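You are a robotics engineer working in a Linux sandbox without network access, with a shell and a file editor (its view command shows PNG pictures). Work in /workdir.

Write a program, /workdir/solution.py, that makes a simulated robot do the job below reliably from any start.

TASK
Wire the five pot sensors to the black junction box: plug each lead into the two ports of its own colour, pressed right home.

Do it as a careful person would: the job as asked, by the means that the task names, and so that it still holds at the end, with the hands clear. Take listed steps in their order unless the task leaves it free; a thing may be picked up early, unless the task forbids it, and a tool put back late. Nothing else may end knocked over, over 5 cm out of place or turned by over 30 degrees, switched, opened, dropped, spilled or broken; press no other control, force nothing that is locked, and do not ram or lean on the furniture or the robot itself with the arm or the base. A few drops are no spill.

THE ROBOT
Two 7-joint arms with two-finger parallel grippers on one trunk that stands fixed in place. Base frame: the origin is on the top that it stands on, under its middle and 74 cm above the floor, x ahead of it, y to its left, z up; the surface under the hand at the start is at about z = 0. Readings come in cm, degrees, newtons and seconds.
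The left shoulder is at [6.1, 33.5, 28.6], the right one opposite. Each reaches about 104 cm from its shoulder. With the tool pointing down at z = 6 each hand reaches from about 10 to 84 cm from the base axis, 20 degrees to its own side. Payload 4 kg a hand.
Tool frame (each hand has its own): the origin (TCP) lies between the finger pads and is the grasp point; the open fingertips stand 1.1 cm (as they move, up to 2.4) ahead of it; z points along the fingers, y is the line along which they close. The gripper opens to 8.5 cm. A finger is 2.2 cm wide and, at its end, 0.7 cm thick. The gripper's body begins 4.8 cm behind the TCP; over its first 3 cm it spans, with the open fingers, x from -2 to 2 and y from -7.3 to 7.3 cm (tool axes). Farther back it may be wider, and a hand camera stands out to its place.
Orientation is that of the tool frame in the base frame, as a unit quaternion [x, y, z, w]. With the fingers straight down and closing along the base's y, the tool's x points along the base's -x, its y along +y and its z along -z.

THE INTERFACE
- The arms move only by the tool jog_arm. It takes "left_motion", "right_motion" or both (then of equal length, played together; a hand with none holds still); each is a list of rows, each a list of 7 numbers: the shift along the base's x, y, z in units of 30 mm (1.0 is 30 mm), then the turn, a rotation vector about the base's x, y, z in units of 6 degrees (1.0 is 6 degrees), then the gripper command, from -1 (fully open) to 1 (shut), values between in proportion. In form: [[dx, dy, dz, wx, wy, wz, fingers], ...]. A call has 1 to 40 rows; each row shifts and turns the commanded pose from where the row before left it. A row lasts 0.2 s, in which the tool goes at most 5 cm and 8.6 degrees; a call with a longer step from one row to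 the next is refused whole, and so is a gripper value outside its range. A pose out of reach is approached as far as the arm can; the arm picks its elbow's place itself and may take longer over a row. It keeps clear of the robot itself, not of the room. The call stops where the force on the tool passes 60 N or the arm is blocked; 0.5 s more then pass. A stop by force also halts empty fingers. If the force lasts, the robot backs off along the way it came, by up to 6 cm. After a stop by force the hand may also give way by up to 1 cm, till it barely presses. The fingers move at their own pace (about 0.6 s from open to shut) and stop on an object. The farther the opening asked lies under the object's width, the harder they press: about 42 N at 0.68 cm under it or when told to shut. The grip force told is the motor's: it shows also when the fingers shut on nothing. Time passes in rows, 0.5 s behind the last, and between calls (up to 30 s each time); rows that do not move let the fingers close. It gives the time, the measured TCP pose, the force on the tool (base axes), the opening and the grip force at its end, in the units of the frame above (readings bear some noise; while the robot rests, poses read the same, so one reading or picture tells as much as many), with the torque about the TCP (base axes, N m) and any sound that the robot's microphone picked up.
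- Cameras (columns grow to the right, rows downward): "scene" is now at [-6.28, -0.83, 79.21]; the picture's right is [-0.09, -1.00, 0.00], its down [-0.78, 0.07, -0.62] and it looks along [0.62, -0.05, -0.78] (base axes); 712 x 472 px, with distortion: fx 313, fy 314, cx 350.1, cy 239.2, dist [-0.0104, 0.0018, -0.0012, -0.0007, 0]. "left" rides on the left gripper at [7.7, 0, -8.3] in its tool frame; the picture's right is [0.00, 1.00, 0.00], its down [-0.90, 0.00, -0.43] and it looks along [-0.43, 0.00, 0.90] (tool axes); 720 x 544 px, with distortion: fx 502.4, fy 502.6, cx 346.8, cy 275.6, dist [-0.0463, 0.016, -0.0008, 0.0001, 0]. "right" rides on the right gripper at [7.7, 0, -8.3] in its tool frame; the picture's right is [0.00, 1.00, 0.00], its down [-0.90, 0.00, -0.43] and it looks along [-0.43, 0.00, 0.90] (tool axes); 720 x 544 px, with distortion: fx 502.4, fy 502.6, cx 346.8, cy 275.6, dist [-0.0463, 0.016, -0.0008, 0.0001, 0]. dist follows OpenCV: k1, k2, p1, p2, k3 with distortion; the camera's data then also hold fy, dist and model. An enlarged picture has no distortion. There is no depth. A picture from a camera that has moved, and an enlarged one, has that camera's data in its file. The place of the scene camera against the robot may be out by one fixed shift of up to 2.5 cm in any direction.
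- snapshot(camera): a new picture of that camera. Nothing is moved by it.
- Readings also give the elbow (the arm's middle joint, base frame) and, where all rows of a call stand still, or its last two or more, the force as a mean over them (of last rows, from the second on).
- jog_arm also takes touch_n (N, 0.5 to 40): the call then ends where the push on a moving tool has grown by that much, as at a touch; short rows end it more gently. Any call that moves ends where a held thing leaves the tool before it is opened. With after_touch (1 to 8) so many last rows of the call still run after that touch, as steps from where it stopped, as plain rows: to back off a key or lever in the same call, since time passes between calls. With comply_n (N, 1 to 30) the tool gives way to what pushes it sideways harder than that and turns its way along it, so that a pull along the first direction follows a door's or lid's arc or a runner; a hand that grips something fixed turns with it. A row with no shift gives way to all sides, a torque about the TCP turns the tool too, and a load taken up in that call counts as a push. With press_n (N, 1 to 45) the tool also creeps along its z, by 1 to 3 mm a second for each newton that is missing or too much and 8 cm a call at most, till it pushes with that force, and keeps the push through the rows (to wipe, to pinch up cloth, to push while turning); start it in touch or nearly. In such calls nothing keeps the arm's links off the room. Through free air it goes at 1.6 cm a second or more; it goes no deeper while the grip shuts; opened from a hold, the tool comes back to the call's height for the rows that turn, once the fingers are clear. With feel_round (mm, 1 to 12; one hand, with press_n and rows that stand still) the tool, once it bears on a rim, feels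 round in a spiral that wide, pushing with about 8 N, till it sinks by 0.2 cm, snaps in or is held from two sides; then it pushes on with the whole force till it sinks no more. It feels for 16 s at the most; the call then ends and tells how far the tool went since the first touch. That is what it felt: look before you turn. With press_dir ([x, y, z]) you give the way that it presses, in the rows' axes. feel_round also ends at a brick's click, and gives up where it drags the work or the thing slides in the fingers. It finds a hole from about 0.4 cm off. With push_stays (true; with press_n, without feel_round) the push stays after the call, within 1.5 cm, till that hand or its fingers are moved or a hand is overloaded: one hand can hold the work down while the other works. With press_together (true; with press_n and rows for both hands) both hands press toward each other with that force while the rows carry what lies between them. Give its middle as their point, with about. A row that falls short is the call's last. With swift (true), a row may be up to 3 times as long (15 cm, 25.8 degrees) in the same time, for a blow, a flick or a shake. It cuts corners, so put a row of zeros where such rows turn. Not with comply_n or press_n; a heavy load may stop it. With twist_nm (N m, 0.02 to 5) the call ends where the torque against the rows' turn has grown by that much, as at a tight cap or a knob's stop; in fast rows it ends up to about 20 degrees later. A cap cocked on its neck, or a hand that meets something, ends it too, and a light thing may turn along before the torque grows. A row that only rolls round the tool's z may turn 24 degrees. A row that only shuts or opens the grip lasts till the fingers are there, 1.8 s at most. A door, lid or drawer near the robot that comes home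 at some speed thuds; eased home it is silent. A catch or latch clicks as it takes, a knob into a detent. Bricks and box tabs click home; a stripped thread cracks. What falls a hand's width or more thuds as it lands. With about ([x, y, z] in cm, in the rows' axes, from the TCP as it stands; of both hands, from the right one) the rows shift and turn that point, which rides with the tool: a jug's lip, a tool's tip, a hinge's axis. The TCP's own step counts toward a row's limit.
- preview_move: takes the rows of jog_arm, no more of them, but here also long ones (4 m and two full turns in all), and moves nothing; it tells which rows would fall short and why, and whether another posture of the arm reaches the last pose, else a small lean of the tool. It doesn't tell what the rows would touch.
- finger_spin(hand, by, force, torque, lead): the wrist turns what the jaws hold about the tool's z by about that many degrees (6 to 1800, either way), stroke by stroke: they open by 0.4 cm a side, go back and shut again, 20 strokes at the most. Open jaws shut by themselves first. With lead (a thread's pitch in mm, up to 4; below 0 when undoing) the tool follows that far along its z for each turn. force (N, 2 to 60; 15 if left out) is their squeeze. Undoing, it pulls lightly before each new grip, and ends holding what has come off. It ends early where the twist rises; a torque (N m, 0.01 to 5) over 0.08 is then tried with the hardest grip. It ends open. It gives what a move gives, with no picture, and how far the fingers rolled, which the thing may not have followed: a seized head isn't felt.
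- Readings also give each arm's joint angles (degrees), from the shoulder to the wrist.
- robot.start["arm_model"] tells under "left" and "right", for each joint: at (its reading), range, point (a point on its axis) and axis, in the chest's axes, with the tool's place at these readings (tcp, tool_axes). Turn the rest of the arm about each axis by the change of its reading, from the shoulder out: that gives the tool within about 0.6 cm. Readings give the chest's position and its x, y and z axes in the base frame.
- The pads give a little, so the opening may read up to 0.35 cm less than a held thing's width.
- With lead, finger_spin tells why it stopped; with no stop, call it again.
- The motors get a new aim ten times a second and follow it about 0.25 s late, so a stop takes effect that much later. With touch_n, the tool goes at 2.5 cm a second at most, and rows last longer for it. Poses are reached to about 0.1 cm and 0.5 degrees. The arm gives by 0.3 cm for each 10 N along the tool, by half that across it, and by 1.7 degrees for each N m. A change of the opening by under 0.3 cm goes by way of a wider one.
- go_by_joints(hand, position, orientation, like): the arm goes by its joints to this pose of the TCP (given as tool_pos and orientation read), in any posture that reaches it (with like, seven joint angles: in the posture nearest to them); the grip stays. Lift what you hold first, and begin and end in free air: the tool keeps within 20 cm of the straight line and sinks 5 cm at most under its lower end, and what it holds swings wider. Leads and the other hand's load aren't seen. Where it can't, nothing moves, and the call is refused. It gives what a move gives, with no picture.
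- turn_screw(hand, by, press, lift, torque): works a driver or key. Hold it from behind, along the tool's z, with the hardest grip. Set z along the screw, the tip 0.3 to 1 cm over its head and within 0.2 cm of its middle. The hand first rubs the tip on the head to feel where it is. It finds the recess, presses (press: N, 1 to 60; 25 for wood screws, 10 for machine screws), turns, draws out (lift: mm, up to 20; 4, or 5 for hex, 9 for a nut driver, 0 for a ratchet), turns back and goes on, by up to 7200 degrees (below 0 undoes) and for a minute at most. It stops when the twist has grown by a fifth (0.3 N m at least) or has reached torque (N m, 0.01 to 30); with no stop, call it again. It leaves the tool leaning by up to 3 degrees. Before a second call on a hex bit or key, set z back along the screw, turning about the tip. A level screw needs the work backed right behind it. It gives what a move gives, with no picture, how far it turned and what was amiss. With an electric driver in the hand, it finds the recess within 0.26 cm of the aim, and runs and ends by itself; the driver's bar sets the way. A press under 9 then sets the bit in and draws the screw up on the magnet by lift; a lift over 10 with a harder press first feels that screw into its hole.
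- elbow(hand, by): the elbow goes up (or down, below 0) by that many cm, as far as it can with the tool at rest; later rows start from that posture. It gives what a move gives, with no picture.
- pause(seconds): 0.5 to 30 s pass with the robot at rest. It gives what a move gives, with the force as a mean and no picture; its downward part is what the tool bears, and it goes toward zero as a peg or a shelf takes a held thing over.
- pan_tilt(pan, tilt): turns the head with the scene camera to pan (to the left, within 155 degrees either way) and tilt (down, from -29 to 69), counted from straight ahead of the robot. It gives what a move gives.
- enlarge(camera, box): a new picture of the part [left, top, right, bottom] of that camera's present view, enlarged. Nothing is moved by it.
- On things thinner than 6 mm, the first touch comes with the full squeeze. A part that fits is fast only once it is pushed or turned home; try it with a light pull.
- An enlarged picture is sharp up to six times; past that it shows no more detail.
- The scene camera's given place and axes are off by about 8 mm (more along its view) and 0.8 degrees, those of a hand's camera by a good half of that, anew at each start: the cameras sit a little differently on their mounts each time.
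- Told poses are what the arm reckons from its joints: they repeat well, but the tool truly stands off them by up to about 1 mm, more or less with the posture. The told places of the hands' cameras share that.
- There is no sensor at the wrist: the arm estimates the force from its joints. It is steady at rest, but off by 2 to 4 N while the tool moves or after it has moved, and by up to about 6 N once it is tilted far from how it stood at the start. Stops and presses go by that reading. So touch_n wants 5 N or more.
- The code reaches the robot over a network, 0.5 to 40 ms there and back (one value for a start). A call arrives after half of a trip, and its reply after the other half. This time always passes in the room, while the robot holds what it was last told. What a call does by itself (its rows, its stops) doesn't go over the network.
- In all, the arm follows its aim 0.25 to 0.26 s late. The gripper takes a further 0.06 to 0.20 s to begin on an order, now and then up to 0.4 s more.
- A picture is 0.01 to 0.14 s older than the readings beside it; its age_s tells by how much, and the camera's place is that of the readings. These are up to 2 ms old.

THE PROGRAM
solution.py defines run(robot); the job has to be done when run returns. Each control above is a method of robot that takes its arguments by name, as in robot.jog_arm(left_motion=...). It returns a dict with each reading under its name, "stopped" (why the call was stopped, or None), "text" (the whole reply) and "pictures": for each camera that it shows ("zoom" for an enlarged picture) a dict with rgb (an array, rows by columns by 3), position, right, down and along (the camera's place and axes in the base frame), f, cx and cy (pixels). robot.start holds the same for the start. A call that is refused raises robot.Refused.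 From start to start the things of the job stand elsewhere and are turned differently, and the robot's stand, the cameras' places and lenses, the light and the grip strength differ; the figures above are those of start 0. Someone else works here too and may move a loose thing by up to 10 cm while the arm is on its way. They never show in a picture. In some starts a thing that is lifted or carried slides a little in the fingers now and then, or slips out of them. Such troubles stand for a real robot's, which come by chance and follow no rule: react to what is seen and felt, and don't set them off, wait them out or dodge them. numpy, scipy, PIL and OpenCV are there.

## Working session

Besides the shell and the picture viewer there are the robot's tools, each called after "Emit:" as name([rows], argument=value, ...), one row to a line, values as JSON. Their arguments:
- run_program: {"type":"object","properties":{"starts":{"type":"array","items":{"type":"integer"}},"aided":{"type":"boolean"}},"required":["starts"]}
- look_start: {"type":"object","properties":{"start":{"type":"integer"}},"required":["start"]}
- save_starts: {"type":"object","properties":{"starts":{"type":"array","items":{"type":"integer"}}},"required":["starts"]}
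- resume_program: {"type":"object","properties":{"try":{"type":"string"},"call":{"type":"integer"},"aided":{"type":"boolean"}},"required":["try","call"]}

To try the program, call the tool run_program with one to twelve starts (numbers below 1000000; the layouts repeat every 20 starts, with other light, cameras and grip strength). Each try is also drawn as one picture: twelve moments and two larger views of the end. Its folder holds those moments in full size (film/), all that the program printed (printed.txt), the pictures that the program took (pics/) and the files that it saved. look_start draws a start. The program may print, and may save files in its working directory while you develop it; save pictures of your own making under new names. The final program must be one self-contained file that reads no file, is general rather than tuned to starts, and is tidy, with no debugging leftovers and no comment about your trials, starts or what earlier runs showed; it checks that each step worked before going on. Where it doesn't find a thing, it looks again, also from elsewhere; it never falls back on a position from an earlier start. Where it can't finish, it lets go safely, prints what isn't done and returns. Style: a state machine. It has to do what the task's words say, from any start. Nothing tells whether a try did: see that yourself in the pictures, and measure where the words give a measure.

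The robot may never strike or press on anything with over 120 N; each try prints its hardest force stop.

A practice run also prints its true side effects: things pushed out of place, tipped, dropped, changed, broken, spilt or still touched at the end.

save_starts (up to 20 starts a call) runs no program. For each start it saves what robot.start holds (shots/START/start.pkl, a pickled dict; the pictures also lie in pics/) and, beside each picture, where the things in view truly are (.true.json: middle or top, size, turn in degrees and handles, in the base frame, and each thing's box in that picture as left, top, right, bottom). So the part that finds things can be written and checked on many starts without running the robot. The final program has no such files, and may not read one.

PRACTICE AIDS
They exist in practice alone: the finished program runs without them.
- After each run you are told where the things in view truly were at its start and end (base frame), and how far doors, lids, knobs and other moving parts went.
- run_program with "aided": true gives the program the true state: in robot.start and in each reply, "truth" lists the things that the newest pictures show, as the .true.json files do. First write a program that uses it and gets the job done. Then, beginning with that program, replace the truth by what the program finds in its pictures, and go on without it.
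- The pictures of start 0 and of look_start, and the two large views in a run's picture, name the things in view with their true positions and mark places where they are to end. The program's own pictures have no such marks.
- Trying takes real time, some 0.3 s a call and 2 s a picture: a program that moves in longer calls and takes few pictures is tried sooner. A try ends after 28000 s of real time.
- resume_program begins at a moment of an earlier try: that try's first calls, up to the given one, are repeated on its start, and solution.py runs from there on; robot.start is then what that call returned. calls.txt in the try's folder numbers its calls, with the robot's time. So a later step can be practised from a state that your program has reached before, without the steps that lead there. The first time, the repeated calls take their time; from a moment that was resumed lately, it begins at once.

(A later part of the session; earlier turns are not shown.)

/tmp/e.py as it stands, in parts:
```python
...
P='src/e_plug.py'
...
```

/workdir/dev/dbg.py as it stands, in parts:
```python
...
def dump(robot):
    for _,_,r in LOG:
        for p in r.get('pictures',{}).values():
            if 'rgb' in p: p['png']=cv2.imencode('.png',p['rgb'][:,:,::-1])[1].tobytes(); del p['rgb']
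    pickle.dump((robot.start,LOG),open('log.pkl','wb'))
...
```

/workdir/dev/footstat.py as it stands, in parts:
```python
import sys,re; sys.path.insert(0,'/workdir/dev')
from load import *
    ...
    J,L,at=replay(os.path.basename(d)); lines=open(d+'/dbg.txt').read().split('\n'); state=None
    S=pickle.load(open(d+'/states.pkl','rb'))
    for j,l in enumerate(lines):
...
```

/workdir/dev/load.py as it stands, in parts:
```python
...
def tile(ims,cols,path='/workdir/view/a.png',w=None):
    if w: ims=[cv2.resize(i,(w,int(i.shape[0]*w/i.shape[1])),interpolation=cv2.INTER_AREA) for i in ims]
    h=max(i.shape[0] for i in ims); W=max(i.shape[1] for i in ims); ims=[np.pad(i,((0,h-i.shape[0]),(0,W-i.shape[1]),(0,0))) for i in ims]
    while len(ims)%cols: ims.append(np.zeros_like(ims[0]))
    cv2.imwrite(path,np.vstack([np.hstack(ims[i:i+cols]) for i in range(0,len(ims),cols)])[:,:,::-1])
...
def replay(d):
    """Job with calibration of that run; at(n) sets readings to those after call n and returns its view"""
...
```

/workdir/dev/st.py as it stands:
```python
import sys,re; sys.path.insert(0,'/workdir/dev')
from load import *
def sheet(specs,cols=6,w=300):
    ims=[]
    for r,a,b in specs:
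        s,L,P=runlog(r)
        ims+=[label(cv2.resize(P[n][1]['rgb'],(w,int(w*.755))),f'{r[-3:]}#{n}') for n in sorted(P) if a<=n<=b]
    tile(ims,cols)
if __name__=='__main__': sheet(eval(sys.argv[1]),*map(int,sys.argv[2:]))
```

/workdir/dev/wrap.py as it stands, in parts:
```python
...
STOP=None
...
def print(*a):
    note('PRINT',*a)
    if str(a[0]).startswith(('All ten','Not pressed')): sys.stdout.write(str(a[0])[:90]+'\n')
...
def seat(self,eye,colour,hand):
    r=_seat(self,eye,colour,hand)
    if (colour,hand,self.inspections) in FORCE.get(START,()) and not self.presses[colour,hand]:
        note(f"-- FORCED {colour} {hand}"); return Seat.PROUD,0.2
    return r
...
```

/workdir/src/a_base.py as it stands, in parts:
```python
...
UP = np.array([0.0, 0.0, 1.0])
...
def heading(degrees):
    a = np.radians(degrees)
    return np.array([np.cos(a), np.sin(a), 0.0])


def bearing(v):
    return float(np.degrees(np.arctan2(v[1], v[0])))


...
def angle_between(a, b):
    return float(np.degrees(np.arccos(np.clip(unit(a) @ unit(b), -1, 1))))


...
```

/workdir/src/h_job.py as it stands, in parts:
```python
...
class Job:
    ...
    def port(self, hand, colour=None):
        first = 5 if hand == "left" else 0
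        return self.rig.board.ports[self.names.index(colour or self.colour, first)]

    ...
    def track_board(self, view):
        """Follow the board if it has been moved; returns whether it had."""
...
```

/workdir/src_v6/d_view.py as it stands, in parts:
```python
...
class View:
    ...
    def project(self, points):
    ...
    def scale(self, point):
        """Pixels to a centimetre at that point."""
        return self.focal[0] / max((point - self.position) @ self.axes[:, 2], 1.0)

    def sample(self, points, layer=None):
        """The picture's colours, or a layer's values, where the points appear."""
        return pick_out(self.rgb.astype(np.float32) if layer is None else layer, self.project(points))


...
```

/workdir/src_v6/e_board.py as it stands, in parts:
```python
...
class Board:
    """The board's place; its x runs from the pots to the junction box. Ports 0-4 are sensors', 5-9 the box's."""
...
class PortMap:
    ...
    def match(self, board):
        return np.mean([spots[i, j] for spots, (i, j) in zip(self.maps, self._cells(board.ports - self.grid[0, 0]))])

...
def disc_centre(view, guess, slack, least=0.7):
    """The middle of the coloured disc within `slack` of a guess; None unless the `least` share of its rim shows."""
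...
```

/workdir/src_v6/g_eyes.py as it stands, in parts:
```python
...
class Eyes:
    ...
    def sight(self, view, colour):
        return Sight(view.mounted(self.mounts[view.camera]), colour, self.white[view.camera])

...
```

```bash
cd /workdir && sed -n '/^#255 /,/^#277 /p' runs/030_start266/dbg.txt | grep '^#' | sed 's/ J\[[^]]*\]//g' | cut -c1-420; python - <<'EOF'
import pickle,numpy as np
s,L=pickle.load(open('/workdir/runs/030_start266/log.pkl','rb'))
for n in (257,264,265,266):
    c,k,r=L[n-1]; print(n,c,{a:(np.round(b,2)[:4].tolist() if a.endswith('motion') else b) for a,b in k.items()}); print(r.get('text','')[:900] if n>=265 else '')
EOF
```

```text
#255 jog_arm 13.4s t=555.5 R[49.75, 11.59, 7.36] F[0.0, 0.1, 2.5] w1.39/30.7 !! the right tool went since the first touch: [-0.15, -0.01, -0.64] | heard: snap | stopped in row 3 (right hand): it sank and bears again, or is held from two sides; the commanded pose is now the measured one
#256 jog_arm 3.8s t=556.9 R[49.75, 11.59, 7.36] F[0.1, 0.7, 1.7] w2.55/0.0
#257 jog_arm 4.5s t=560.0 R[46.79, 11.4, 11.4] F[1.1, -0.2, 0.1] w2.55/0.2
#258 enlarge 1.9s
#259 jog_arm 2.5s t=561.9 R[49.77, 11.66, 7.39] F[0.2, 0.5, 0.3] w2.55/0.1
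#260 jog_arm 4.5s t=563.0 R[49.78, 11.63, 7.43] F[0.3, -0.6, 0.6] w1.39/30.9
#261 jog_arm 2.4s t=563.8 R[49.77, 11.63, 7.42] F[-2.3, -2.9, 9.9] w1.39/30.6
#262 jog_arm 6.9s t=565.3 R[50.12, 11.66, 7.5] F[-8.6, -8.7, 25.3] w1.39/30.8
#263 jog_arm 10.2s t=567.6 R[49.55, 11.52, 7.24] F[-6.6, -6.3, 23.2] w1.39/30.4
#264 jog_arm 6.6s t=569.2 R[49.84, 11.6, 7.34] F[-6.8, -6.4, 24.0] w1.39/31.2
#265 jog_arm 4.7s t=570.7 R[49.83, 11.6, 7.34] F[0.6, 0.6, 0.1] w2.55/0.0
#266 jog_arm 2.3s t=571.8 R[49.76, 11.63, 6.46] F[1.9, -0.4, 4.2] w2.61/0.2 !! stopped in row 3 (right hand): the force on the tool changed by as much as was asked; the commanded pose now lies on the row's line, as far along as the tool got
#267 jog_arm 5.0s t=575.1 R[51.61, 11.78, 11.18] F[-0.5, 0.7, -0.8] w2.55/0.1
#268 enlarge 1.6s
#269 jog_arm 29.5s t=583.6 R[55.37, 5.6, 21.68] F[0.1, 0.0, -4.7] w2.55/0.1 !! stopped in row 37 (right hand): the force on the tool changed by as much as was asked; the commanded pose now lies on the row's line, as far along as the tool got
#270 jog_arm 11.4s t=586.3 R[51.69, 11.76, 11.25] F[1.3, -0.3, 1.0] w2.55/0.1
#271 jog_arm 30.3s t=594.1 R[61.66, 12.68, 18.95] F[-2.0, -0.8, -3.3] w2.55/0.7 !! stopped in row 33 (right hand): the force on the tool changed by as much as was asked; the commanded pose now lies on the row's line, as far along as the tool got
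#272 jog_arm 10.5s t=596.9 R[51.73, 11.82, 11.3] F[1.0, -1.0, 0.6] w2.55/0.0
#273 jog_arm 28.3s t=605.5 R[55.62, 3.09, 21.62] F[-0.8, 0.9, -3.5] w2.61/0.2 !! stopped in row 37 (right hand): the force on the tool changed by as much as was asked; the commanded pose now lies on the row's line, as far along as the tool got
#274 jog_arm 10.8s t=608.4 R[51.69, 11.66, 11.22] F[0.1, -1.0, 1.4] w2.55/0.2
#275 jog_arm 19.9s t=614.2 R[54.09, 20.17, 14.64] F[0.2, -4.0, -1.8] w2.64/1.2 !! stopped in row 24 (right hand): the force on the tool changed by as much as was asked; the commanded pose now lies on the row's line, as far along as the tool got
#276 jog_arm 7.3s t=616.3 R[51.51, 11.85, 11.27] F[1.1, 1.2, -0.3] w2.61/0.4
#277 pause 5.5s t=617.9
257 jog_arm {'right_motion': [[-0.02, -0.0, 0.02, 0.0, 0.0, 0.0, 0.39], [-0.05, -0.0, 0.07, 0.0, 0.0, 0.0, 0.39], [-0.09, -0.01, 0.12, 0.0, 0.0, 0.0, 0.39], [-0.1, -0.01, 0.13, 0.0, 0.0, 0.0, 0.39]], 'touch_n': 8}

264 jog_arm {'right_motion': [[0.01, 0.0, 0.0, -0.01, 0.1, -0.0, 1.0], [0.03, 0.0, 0.01, -0.02, 0.21, 0.0, 1.0], [0.03, 0.0, 0.01, -0.02, 0.21, -0.0, 1.0], [0.03, 0.0, 0.01, -0.02, 0.21, -0.0, 1.0]], 'press_n': 24, 'press_dir': [0, 0, -1]}

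265 jog_arm {'right_motion': [[0.0, 0.0, 0.0, 0.0, 0.0, 0.0, 0.39]]}
time: 570.7
left_tool_pos: [40.02, 44.23, 29.98]
left_orientation: [0.767, 0.641, -0.001, -0.001]
left_wrist_force: [0.2, -1.6, -2.1]
left_mean force: [-0.02, -1.49, -2.23]
left_torque: [0.34, -0.17, -0.03]
left_width: 2.55
left_finger_force: 0.0
left_joint angles: [-67.1, 16.9, -62.5, 97.8, 15.5, 75.0, -78.4]
left_elbow: [9.82, 44.09, 69.01]
right_tool_pos: [49.83, 11.6, 7.34]
right_orientation: [-0.043, 0.951, 0.012, 0.306]
right_wrist_force: [0.6, 0.6, 0.1]
right_mean force: [0.46, 0.67, 0.09]
right_torque: [-0.4, 0.05, -0.17]
right_width: 2.55
right_finger_force: 0.0
right_joint angles: [63.6, 47.1, 7.5, 94.9, 56.7, 27.8, 76.8]
right_elbow: [20.2, -5.59, 57.2]
right joints allow a turn about the tool's z of: [350.0, -110.0]
chest position: [0.01, -0.02, 28.57]
chest axes: [[1.0, 0.0, 0.0], [0.0, 1.0, 0.0], [0.0, 0.0, 1.0]]
head pan, tilt: [-1.5, 50.0]
266 jog_arm {'right_motion': [[-0.02, -0.0, 0.02, 0.0, 0.0, 0.0, 0.39], [-0.05, -0.0, 0.07, 0.0, 0.0, 0.0, 0.39], [-0.08, -0.01, 0.12, 0.0, 0.0, 0.0, 0.39], [-0.1, -0.01, 0.13, 0.0, 0.0, 0.0, 0.39]], 'touch_n': 8}
time: 571.8
left_tool_pos: [40.02, 44.23, 29.98]
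left_orientation: [0.767, 0.641, -0.001, -0.001]
left_wrist_force: [0.0, -0.6, -2.3]
left_torque: [0.24, -0.24, -0.04]
left_width: 2.55
left_finger_force: 0.0
left_joint angles: [-67.1, 16.9, -62.5, 97.8, 15.5, 75.0, -78.4]
left_elbow: [9.82, 44.09, 69.01]
right_tool_pos: [49.76, 11.63, 6.46]
right_orientation: [-0.042, 0.952, 0.013, 0.302]
right_wrist_force: [1.9, -0.4, 4.2]
right_torque: [-0.26, 0.41, -0.04]
right_width: 2.61
right_finger_force: 0.2
right_joint angles: [63.4, 48.0, 7.5, 94.9, 56.8, 27.1, 76.2]
right_elbow: [20.49, -5.21, 56.7]
right joints allow a turn about the tool's z of: [350.0, -110.0]
chest position: [0.01, -0.02, 28.57]
chest axes: [[1.0, 0.0, 0.0], [0.0, 1.0, 0.0], [0.0, 0.0, 1.0]]
head pan, tilt: [-1.5, 50.0]
stopped in row 3 (right hand): the force on the tool changed by as much as was asked; the commanded pose
```

```bash
cd /workdir && cat > dev/trf.sh <<'EOF'
#!/bin/bash
# trf.sh RUN FROM TO : compact trace with forces
sed -n "/^#$2 /,/^#$3 /p" /workdir/runs/$1/dbg.txt | sed 's/ J\[[^]]*\]//g; s/ [0-9.]*s t=[0-9.]*//; s/jog_arm//; s/TRUTH *$//; s/!! stopped in row \([0-9]*\).*changed by.*/STOP\1/; s/ held=.*//' | grep -v -E "enlarge|snapshot|PRINT|^-- rock|^-- tip|^-- track_board.*False" | cut -c1-${W:-130}
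EOF
bash dev/trf.sh 030_start269 436 480; echo; bash dev/trf.sh 030_start260 429 450
```

```text
-- seat['right', 'red', 'left'] -> [0, 0.04] TRUTH [55.6, -3.8, 5.2]t1 [44.9, -9.3, 5.3]t0
-- FORCED red left
-- seat['right', 'red', 'right'] -> [0, 0.06] TRUTH [55.6, -3.8, 5.2]t1 [44.9, -9.3, 5.3]t0
-- seat['right', 'white', 'left'] -> [0, 0.04] TRUTH [51.9, 15.3, 5.3]t0 [56.8, 0.6, 5.1]t0
-- seat['right', 'white', 'right'] -> [0, 0.02] TRUTH [51.9, 15.3, 5.3]t0 [56.8, 0.6, 5.1]t0
-- seat['right', 'yellow', 'left'] -> [0, 0.06] TRUTH [46.7, -3.1, 5.4]t2 [58.1, 5.0, 5.1]t1
-- FORCED yellow left
-- seat['right', 'yellow', 'right'] -> [0, 0.14] TRUTH [46.7, -3.1, 5.4]t2 [58.1, 5.0, 5.1]t1
#442  L[40.0, 47.91, 30.01] F[-1.8, 1.2, -1.2] w2.59/0.0
#443 go_by_joints R[37.53, 16.16, 22.59] F[-2.3, -0.2, -1.2] w2.59/0.0
-- seat['right', 'red', 'left'] -> [0, 0.00] TRUTH [55.6, -3.8, 5.2]t1 [44.9, -9.3, 5.3]t0
-- FORCED red left
-- seat['right', 'yellow', 'left'] -> [0, 0.00] TRUTH [46.7, -3.1, 5.4]t2 [58.1, 5.0, 5.1]t1
-- FORCED yellow left
#447 go_by_joints R[36.02, -24.01, 30.03] F[-0.1, 1.8, -1.2] w2.59/0.1
#448 go_by_joints L[46.44, 21.74, 22.68] F[-0.1, 1.7, -2.5] w2.59/0.0
-- seat['left', 'red', 'left'] -> [3, 0.06] TRUTH [55.6, -3.8, 5.2]t1 [44.9, -9.3, 5.3]t0
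-- FORCED red left
-- seat['left', 'yellow', 'left'] -> [0, 0.06] TRUTH [46.7, -3.1, 5.4]t2 [58.1, 5.0, 5.1]t1
-- FORCED yellow left
== red regrip
#452  R[35.97, -24.04, 30.01] F[-0.1, 1.5, -1.2] w2.59/0.0
#453  L[46.43, 21.74, 22.68] F[-2.4, 0.1, -2.7] w2.82/0.1
#454 go_by_joints L[63.87, 18.27, 30.97] F[-0.9, 0.2, -4.9] w2.82/0.1
#456  L[57.22, -0.91, 11.19] F[2.3, 2.3, -2.1] w2.75/0.0
-- seat['left', 'red', 'left'] -> [0, 0.10] TRUTH [55.6, -3.8, 5.2]t1 [44.9, -9.3, 5.3]t0
-- FORCED red left
#458  L[55.9, -3.19, 7.93] F[-4.7, 11.1, 13.2] w3.14/6.4
#459  L[56.17, -2.8, 8.52] F[1.7, 5.6, 2.8] w0.67/15.0 !! stopped in row 1 (left hand): the force on the tool passed its limit at 
#460  L[56.26, -2.67, 8.65] F[0.6, 2.9, -3.1] w2.82/0.1
#461  L[57.37, -0.55, 12.28] F[-1.3, 0.0, -3.4] w2.82/0.1
-- back_off['left'] -> False TRUTH [55.5, -3.9, 5.5]t4 [44.9, -9.3, 5.3]t0
-- take_from_port['left'] -> False TRUTH [55.5, -3.9, 5.5]t4 [44.9, -9.3, 5.3]t0
#462  L[64.46, 9.0, 21.21] F[-2.2, 0.5, -0.7] w2.82/0.1
#463  L[64.17, 12.99, 25.43] F[-0.4, 0.7, -0.4] w2.82/0.0
== red regrip
#464 go_by_joints L[39.95, 48.01, 30.01] F[-0.1, 0.5, -2.2] w2.82/0.1
#465  R[35.96, -24.01, 30.01] F[-0.8, 0.6, -0.6] w2.82/0.2
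#466 go_by_joints R[34.62, -6.73, 22.68] F[-0.8, -1.5, -1.6] w2.82/0.0
#468  R[41.42, -8.59, 11.27] F[-2.6, -0.2, -0.2] w2.82/0.0
-- seat['right', 'red', 'right'] -> [0, 0.06] TRUTH [55.5, -3.9, 5.5]t4 [44.9, -9.3, 5.3]t0
#470  R[44.18, -9.41, 7.29] F[-2.8, -1.2, -0.3] w2.82/0.0
#471  R[44.25, -9.18, 7.36] F[-0.7, 1.6, 0.1] w1.44/26.7
-- take_from_port['right'] -> True TRUTH [55.5, -3.9, 5.5]t4 [44.9, -9.3, 5.4]t1
#472  R[44.16, -9.67, 10.22] F[-1.7, -0.2, 0.2] w1.44/26.8 !! heard: pop
#473  R[41.89, -8.94, 13.57] F[-1.1, -0.8, -0.9] w1.44/26.6
#474  R[34.57, -6.75, 22.78] F[-1.6, -1.4, -0.9] w1.44/26.7
== red recover
#475 pause
#476  L[39.97, 48.0, 30.01] F[-1.3, 1.2, -1.7] w2.82/0.0
#477  R[33.01, -28.05, 48.06] F[0.6, 1.5, -1.0] w1.41/26.2 !! heard: pop
== red hand_over
#478  L[40.02, 47.98, 30.02] F[0.2, 2.4, -3.6] w4.0/0.1
#479 go_by_joints L[35.5, 13.77, 12.96] F[-1.8, -0.4, -0.9] w4.0/0.0
#480 go_by_joints R[26.62, 6.84, 44.08] F[0.2, 0.1, -0.6] w1.41/26.7

-- seat['left', 'red', 'right'] -> [3, 0.00] TRUTH [61.7, 0.0, 5.1]t1 [53.7, -8.9, 5.3]t0
-- FORCED red right
== green regrip
#430  R[35.95, -24.0, 29.93] F[0.8, -2.0, -1.6] w2.59/0.1
#431  L[47.75, 23.05, 22.58] F[-2.2, 1.8, 2.4] w2.81/0.1
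#432 go_by_joints L[61.62, 23.62, 30.92] F[-1.6, -0.1, 0.5] w2.81/0.0
#434  L[63.1, -1.4, 11.23] F[0.8, 0.4, 1.6] w2.81/0.0
-- seat['left', 'green', 'left'] -> [0, 0.06] TRUTH [62.1, -4.5, 5.1]t0 [52.6, 3.9, 5.3]t1
-- FORCED green left
#436  L[62.33, -4.16, 7.14] F[-0.5, 1.2, 2.9] w2.81/0.0
#437  L[62.24, -4.16, 7.18] F[-2.9, 1.9, 3.5] w1.44/25.8
-- take_from_port['left'] -> True TRUTH [62.1, -4.5, 5.1]t1 [52.6, 3.9, 5.3]t1
#438  L[62.25, -4.16, 7.18] F[-6.0, 4.3, 11.5] w1.44/25.7
#439  L[62.2, -4.41, 7.15] F[-10.3, 9.6, 25.2] w1.44/26.0
#440  L[62.3, -4.02, 6.99] F[-11.7, 6.5, 23.8] w1.4/26.1
#441  L[62.23, -4.25, 7.02] F[-11.0, 7.5, 24.6] w1.4/25.8
== green let_go
#442  L[62.24, -4.24, 7.02] F[-0.2, 1.1, 1.1] w2.56/0.0
#443  L[62.38, -4.28, 6.42] F[-0.8, 1.5, 4.2] w2.59/0.1 STOP2
#444  L[61.96, -5.37, 9.12] F[1.7, 1.3, -1.4] w2.56/0.1 STOP12
-- back_off['left'] -> True TRUTH [61.9, -4.7, 5.2]t8 [52.6, 3.9, 5.3]t1
-- seat['left', 'green', 'left'] -> [1, 0.00] TRUTH [61.9, -4.7, 5.2]t8 [52.6, 3.9, 5.3]t1
#446  L[57.34, -0.75, 22.42] F[-0.8, 1.8, 1.0] w2.59/0.1
#447  L[57.38, -0.77, 27.07] F[-1.9, 1.2, 1.8] w2.59/0.0
#448 go_by_joints L[39.98, 48.03, 30.01] F[-1.6, 1.4, 0.9] w2.59/0.1
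== green regrip
#449  R[35.99, -23.98, 30.02] F[0.6, -2.2, 1.7] w2.59/0.0
#450  L[39.99, 48.02, 29.99] F[-1.8, 1.6, 1.1] w2.81/0.1
```

```bash
cd /workdir && cat > dev/seatstat.py <<'EOF'
import sys,re; sys.path.insert(0,'/workdir/dev')
from load import *
from multiprocessing import Pool
def one(d):
    out=[]
    J,L,at=replay(os.path.basename(d)); lines=open(d+'/dbg.txt').read().split('\n'); state=None
    S=pickle.load(open(d+'/states.pkl','rb')); s0,LL=pickle.load(open(d+'/log.pkl','rb'))
    for j,l in enumerate(lines):
        if l.startswith('=='): state=l.split()[2]
        m=re.match(r"-- seat\['(\w+)', '(\w+)', '(\w+)'\] -> \[(\d), (\S+)\]",l)
        if m:
            n=int(lines[j-1].split()[0][1:]); v=at(n)
            blob=[b for k,_,b in S if k<n][-1]; J.rig.board=Board(*pickle.loads(blob)['rig']['board'][1:])
            eye,col,hand=m.groups()[:3]; s=J.eyes.sight(v,col); P=J.port(hand,col); port=disc_centre(s.view,P,0.6,least=0.45)
            T=[p for p in LL[n-1][2].get('truth',[]) if p['name']==col+' plug' and np.linalg.norm(np.array(p['centre'])-P-1.3*UP)<1.3]
            if port is None or not T: continue
            az=bearing(s.view.position-port); e=90-angle_between(s.view.position-port,UP)
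            radii=np.arange(-0.6,1.2,0.02); pts=port+radii[:,None,None]*np.array([heading(az+a) for a in range(-30,31,10)])
            c=s.view.project(port+0.6*UP).astype(int); k=int(2.0*s.view.scale(port)); crop=np.pad(v.rgb,((k,k),(k,k),(0,0)))[c[1]:c[1]+2*k,c[0]:c[0]+2*k]
            out.append(dict(run=d[-3:],n=n,state=state,col=col,hand=hand,eye=eye,e=e,seat=int(m[4]),lag=float(m[5]),h=round(T[0]['centre'][2]-P[2]-1.3,1),tilt=T[0].get('tilt'),br=s.view.sample(pts,s.rgb).max(-1),crop=cv2.resize(crop,(150,150),interpolation=cv2.INTER_AREA)))
    return out
R=sum(Pool(2).map(one,sorted(glob.glob('/workdir/runs/030_start*'))),[])
pickle.dump(R,open('/tmp/seat.pkl','wb'))
print(sorted(Counter((r['h'],r['seat']) for r in R).items()))
EOF
cd dev && python seatstat.py && cat > seat2.py <<'EOF'
import sys; sys.path.insert(0,'/workdir/dev')
from load import *
R=pickle.load(open('/tmp/seat.pkl','rb')); radii=np.arange(-0.6,1.2,0.02)
for r in R:
    b=r['br']; band=(radii>0.15)&(radii<0.62)
    ref=np.minimum(np.median(b[(radii<0.1)&(radii>-0.11)],0),np.median(b[radii>0.85],0))
    r['dark']=float(np.sort(b[band].min(0)/ref)[2])
S=sorted([r for r in R if r['h']>=0.2 or r['seat']==1],key=lambda r:(-r['h'],r['dark']))
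def lab(r):
    im=np.ascontiguousarray(r['crop']); cv2.putText(im,f"{r['run']}#{r['n']} h{r['h']} t{r['tilt']}",(2,12),0,.4,(255,255,255),1); cv2.putText(im,f"s{r['seat']} d{r['dark']:.2f} l{r['lag']} e{r['e']:.0f}",(2,146),0,.38,(255,255,255),1); return im
print(len(S)); tile([lab(r) for r in S[:60]],10)
EOF
python seat2.py
```

```text
[((np.float64(-0.0), 0), 326), ((np.float64(-0.0), 3), 27), ((np.float64(0.1), 0), 84), ((np.float64(0.1), 1), 11), ((np.float64(0.1), 3), 3), ((np.float64(0.2), 0), 4), ((np.float64(0.2), 1), 9), ((np.float64(0.3), 0), 1), ((np.float64(0.3), 1), 20), ((np.float64(0.3), 2), 2), ((np.float64(0.3), 3), 1), ((np.float64(0.4), 1), 1), ((np.float64(0.4), 2), 4)]
53
```

View /workdir/view/a.png

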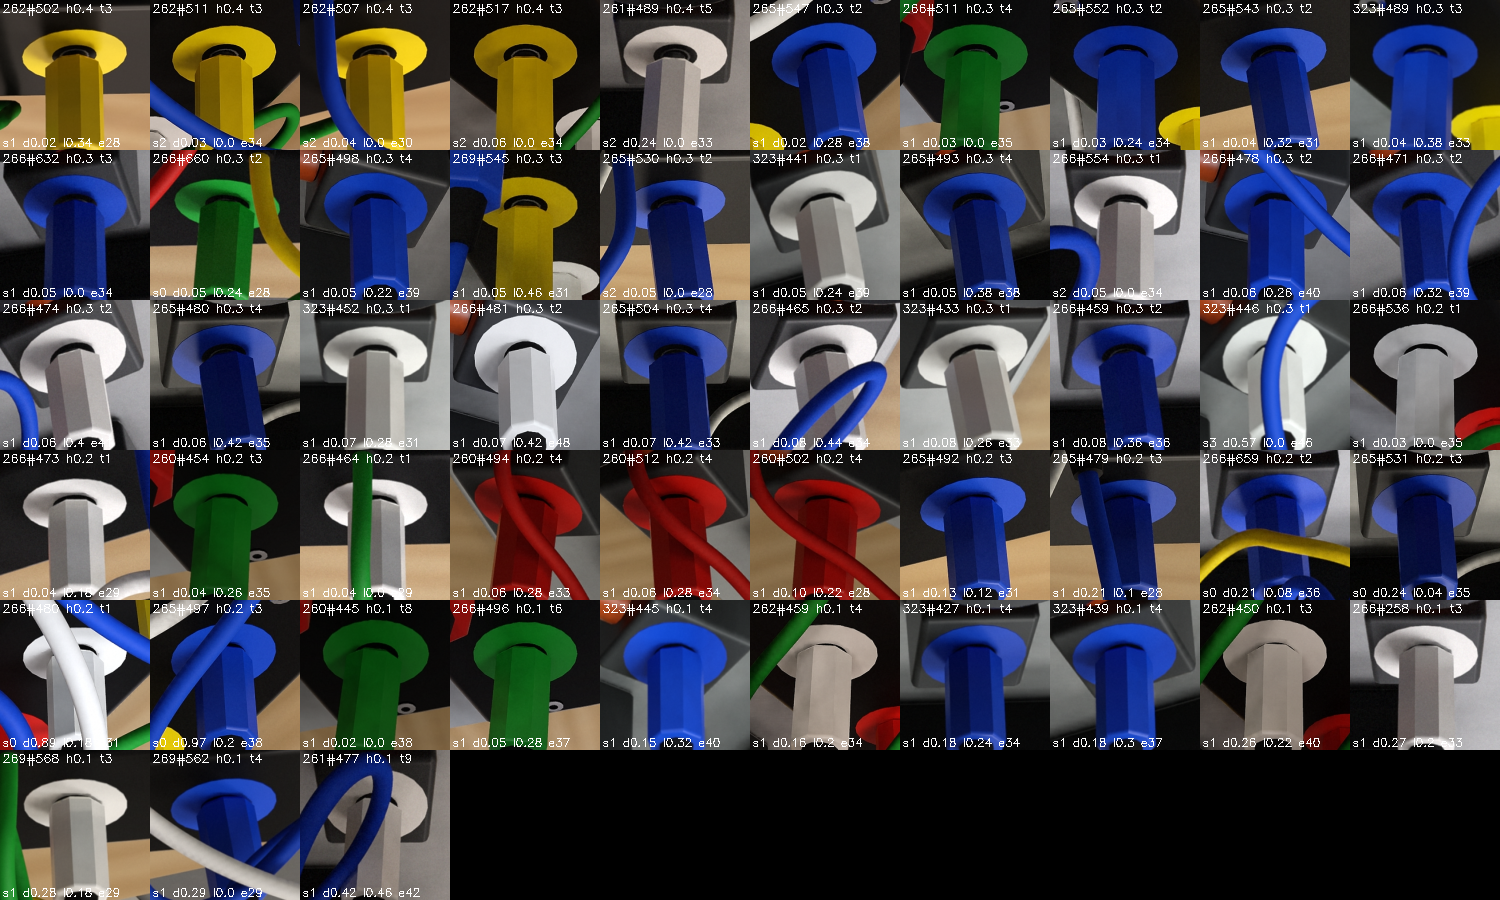

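```bash
cd /workdir/dev && python st.py "[('030_start269',455,457),('030_start269',467,467),('030_start260',433,435),('030_start262',438,440)]" 4 400; grep "^#45[89] " ../runs/030_start269/dbg.txt | cut -c1-500; for s in 260 261 262 264 265 266 269 299 323; do awk -v s=$s '/^== /{st=$3} /^-- take_from_port/{print s, st, substr(a,1,80), "|", substr(b,1,80)} /^#/{a=b; b=$0; sub(/jog_arm [0-9.]*s t=[0-9.]*/,"",b); sub(/ J\[[^]]*\]/,"",b)}' ../runs/030_start$s/dbg.txt; done
```

```text
#458 jog_arm 12.9s t=968.1 L[55.9, -3.19, 7.93] F[-4.7, 11.1, 13.2] w3.14/6.4 J[15, 59, -10, 66, -30, 65, -67]
#459 jog_arm 6.5s t=969.4 L[56.17, -2.8, 8.52] F[1.7, 5.6, 2.8] w0.67/15.0 J[14, 59, -10, 65, -30, 66, -67] !! stopped in row 1 (left hand): the force on the tool passed its limit at 60 N (the readings are from after the stop); the commanded pose is now the measured one
260 regrip #436  L[62.33, -4.16, 7.14] F[-0.5, 1.2, 2.9] w2.81/0.0 | #437  L[62.24, -4.16, 7.18] F[-2.9, 1.9, 3.5] w1.44/25.8
260 regrip #455  L[62.36, -4.14, 7.23] F[-0.7, 1.5, 3.4] w2.81/0.1 | #456  L[62.3, -4.15, 7.26] F[-3.3, 2.4, 4.4] w1.4/26.3
260 regrip #474  R[53.15, -8.9, 7.44] F[-0.2, 0.7, 2.1] w2.81/0.1 | #475  R[53.21, -8.75, 7.49] F[1.7, 2.8, 1.4] w1.4/25.7
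260 regrip #513  R[53.12, -8.87, 7.49] F[1.3, 0.8, -0.6] w2.81/0.3 | #514  R[53.17, -8.65, 7.58] F[2.5, 3.2, 0.4] w1.4/25.3
261 let_go #90  L[54.47, -15.45, 7.13] F[2.1, 1.7, -2.7] w2.6/0.1 | #91  L[54.47, -15.46, 7.13] F[2.6, 1.6, -3.1] w1.41/23.7
261 regrip #449  L[55.8, -11.13, 7.2] F[3.0, 0.9, 0.0] w2.79/0.2 | #450  L[55.84, -11.14, 7.33] F[3.4, 0.5, -1.4] w1.41/24.5
261 regrip #468  R[52.22, 8.13, 7.39] F[-0.4, 0.1, 2.7] w2.75/0.1 | #469  R[52.19, 8.03, 7.41] F[-1.4, -1.4, 2.6] w1.41/24.0
261 regrip #498  L[57.35, -6.6, 7.03] F[2.2, 3.8, 0.3] w2.79/0.2 | #499  L[57.42, -6.64, 7.1] F[5.8, 1.7, 0.2] w1.45/23.8
262 let_go #384  L[57.61, 28.22, 7.22] F[-0.8, 0.2, 1.7] w2.67/0.0 | #385  L[57.55, 28.22, 7.24] F[-3.3, 0.8, 2.6] w1.39/35.7
262 regrip #441  L[60.19, 19.66, 7.69] F[2.7, 8.7, 10.0] w2.75/0.1 | #442  L[60.03, 19.71, 7.56] F[0.5, 7.9, 8.5] w1.39/35.9
262 regrip #460  L[59.79, 19.27, 7.19] F[0.1, 1.5, 1.3] w2.81/0.0 | #461  L[59.92, 19.28, 7.24] F[-1.9, 0.7, 2.2] w1.39/36.2
262 regrip #479  R[52.19, 10.11, 7.44] F[-4.4, -1.6, 2.9] w2.84/0.3 | #480  R[52.18, 10.26, 7.49] F[-1.6, 1.5, 1.9] w1.45/35.7
262 regrip #526  R[52.23, 10.06, 7.38] F[-2.3, -1.0, 1.5] w2.75/0.0 | #527  R[52.16, 10.25, 7.47] F[-2.1, 1.6, 2.3] w1.39/35.9
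264 let_go #185  R[50.33, 0.2, 7.37] F[-2.2, -0.2, -2.0] w2.56/0.1 | #186  R[50.28, 0.08, 7.42] F[-1.3, -3.4, -0.8] w1.44/33.5
264 regrip #452  R[50.16, 12.72, 7.44] F[0.3, -1.1, -1.2] w2.83/0.1 | #453  R[50.15, 12.69, 7.46] F[-0.2, -1.5, -1.1] w1.4/34.0
264 regrip #470  L[59.84, 18.0, 7.15] F[-1.7, -1.7, 2.9] w2.76/0.1 | #471  L[59.79, 18.03, 7.19] F[-2.9, -0.6, 2.1] w1.4/34.0
265 let_go #236  L[57.48, 11.69, 7.21] F[0.3, -0.8, -0.5] w2.64/0.0 | #237  L[57.4, 11.73, 7.24] F[-1.9, 1.1, -2.1] w1.48/32.2
265 regrip #439  L[55.96, 20.94, 7.17] F[0.7, -1.5, -1.0] w2.75/0.0 | #440  L[55.97, 20.9, 7.21] F[0.4, -2.1, 1.6] w1.39/32.3
265 regrip #458  R[46.82, 16.13, 7.36] F[1.0, -0.5, -0.3] w2.84/0.0 | #459  R[46.81, 16.13, 7.38] F[0.3, -0.2, 1.0] w1.45/31.5
265 regrip #505  R[46.81, 16.11, 7.63] F[-0.9, -1.7, -0.4] w2.81/0.1 | #506  R[46.82, 16.11, 7.63] F[-0.7, -3.1, 0.1] w1.45/31.3
265 regrip #553  L[56.01, 20.93, 7.23] F[-1.2, -1.2, 1.2] w2.75/0.0 | #554  L[55.99, 20.93, 7.21] F[-0.9, -2.3, 0.8] w1.45/31.7
266 let_go #259  R[49.77, 11.66, 7.39] F[0.2, 0.5, 0.3] w2.55/0.1 | #260  R[49.78, 11.63, 7.43] F[0.3, -0.6, 0.6] w1.39/30.9
266 let_go #433  R[50.44, 5.42, 7.46] F[-0.7, -0.5, 0.3] w2.55/0.5 | #434  R[50.44, 5.4, 7.48] F[0.1, -2.0, 1.1] w1.48/30.4
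266 regrip #487  L[61.44, -9.0, 7.34] F[1.1, 1.5, 0.6] w2.75/0.0 | #488  L[61.32, -9.0, 7.22] F[-1.7, 2.1, 1.9] w1.39/31.0
266 regrip #512  L[61.5, -9.15, 7.01] F[-0.1, -0.5, -1.9] w2.75/0.0 | #513  L[61.32, -9.07, 7.04] F[-3.5, 1.1, -0.2] w1.39/30.6
266 regrip #537  L[60.7, 0.26, 7.28] F[0.7, 1.4, 2.5] w2.75/0.1 | #538  L[60.53, 0.24, 7.17] F[-3.5, 4.2, 1.4] w1.39/30.6
266 regrip #563  L[60.59, 0.15, 7.14] F[0.7, 0.0, -2.1] w2.81/0.4 | #564  L[60.55, 0.17, 7.18] F[-1.7, 1.5, -1.3] w1.39/30.7
266 regrip #633  R[50.36, 5.38, 7.31] F[1.2, -1.4, 0.7] w2.81/0.6 | #634  R[50.37, 5.19, 7.31] F[0.3, -3.5, 1.2] w1.51/31.2
269 let_go #338  R[45.91, -3.08, 7.41] F[-3.8, -1.7, 0.2] w2.59/0.5 | #339  R[45.93, -2.93, 7.5] F[-1.8, 1.0, 0.4] w1.41/27.1
269 regrip #460  L[56.26, -2.67, 8.65] F[0.6, 2.9, -3.1] w2.82/0.1 | #461  L[57.37, -0.55, 12.28] F[-1.3, 0.0, -3.4] w2.82/0.1
269 regrip #470  R[44.18, -9.41, 7.29] F[-2.8, -1.2, -0.3] w2.82/0.0 | #471  R[44.25, -9.18, 7.36] F[-0.7, 1.6, 0.1] w1.44/26.7
269 let_go #513  L[56.08, -3.14, 7.31] F[-0.3, 5.9, -0.4] w2.59/0.1 | #514  L[56.01, -3.17, 7.29] F[-0.9, 5.3, 1.4] w1.41/27.2
269 regrip #546  L[58.37, 5.74, 7.24] F[-2.4, -0.4, -1.8] w2.82/0.5 | #547  L[58.42, 5.75, 7.24] F[3.2, 0.4, 0.3] w1.41/26.2
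299 regrip #437  L[55.74, 24.62, 7.23] F[1.8, -0.1, 2.4] w2.75/0.0 | #438  L[55.72, 24.68, 7.27] F[1.2, -1.3, 2.4] w1.39/40.8
299 regrip #455  R[51.37, 10.45, 7.43] F[-2.7, -0.2, 0.3] w2.81/0.1 | #456  R[51.36, 10.54, 7.48] F[-2.5, 2.7, -0.2] w1.45/40.5
323 regrip #453  R[52.26, 18.43, 7.53] F[1.4, 1.0, -0.5] w2.85/0.1 | #454  R[52.24, 18.33, 7.54] F[1.0, -1.5, 1.2] w1.43/32.3
323 regrip #481  R[48.04, 13.41, 7.24] F[-0.5, 1.0, 0.0] w2.79/0.2 | #482  R[45.2, 13.46, 11.25] F[1.6, 0.0, -0.4] w2.79/0.1
323 regrip #490  L[57.84, 16.77, 7.29] F[1.0, -2.3, 2.5] w2.79/0.0 | #491  L[57.97, 16.7, 7.37] F[3.2, -2.0, 2.7] w1.52/32.0
323 regrip #623  R[48.29, 19.65, 7.36] F[1.6, -0.2, -0.2] w2.76/0.1 | #624  R[48.38, 19.58, 7.38] F[4.0, -1.1, 0.0] w1.4/31.2
```

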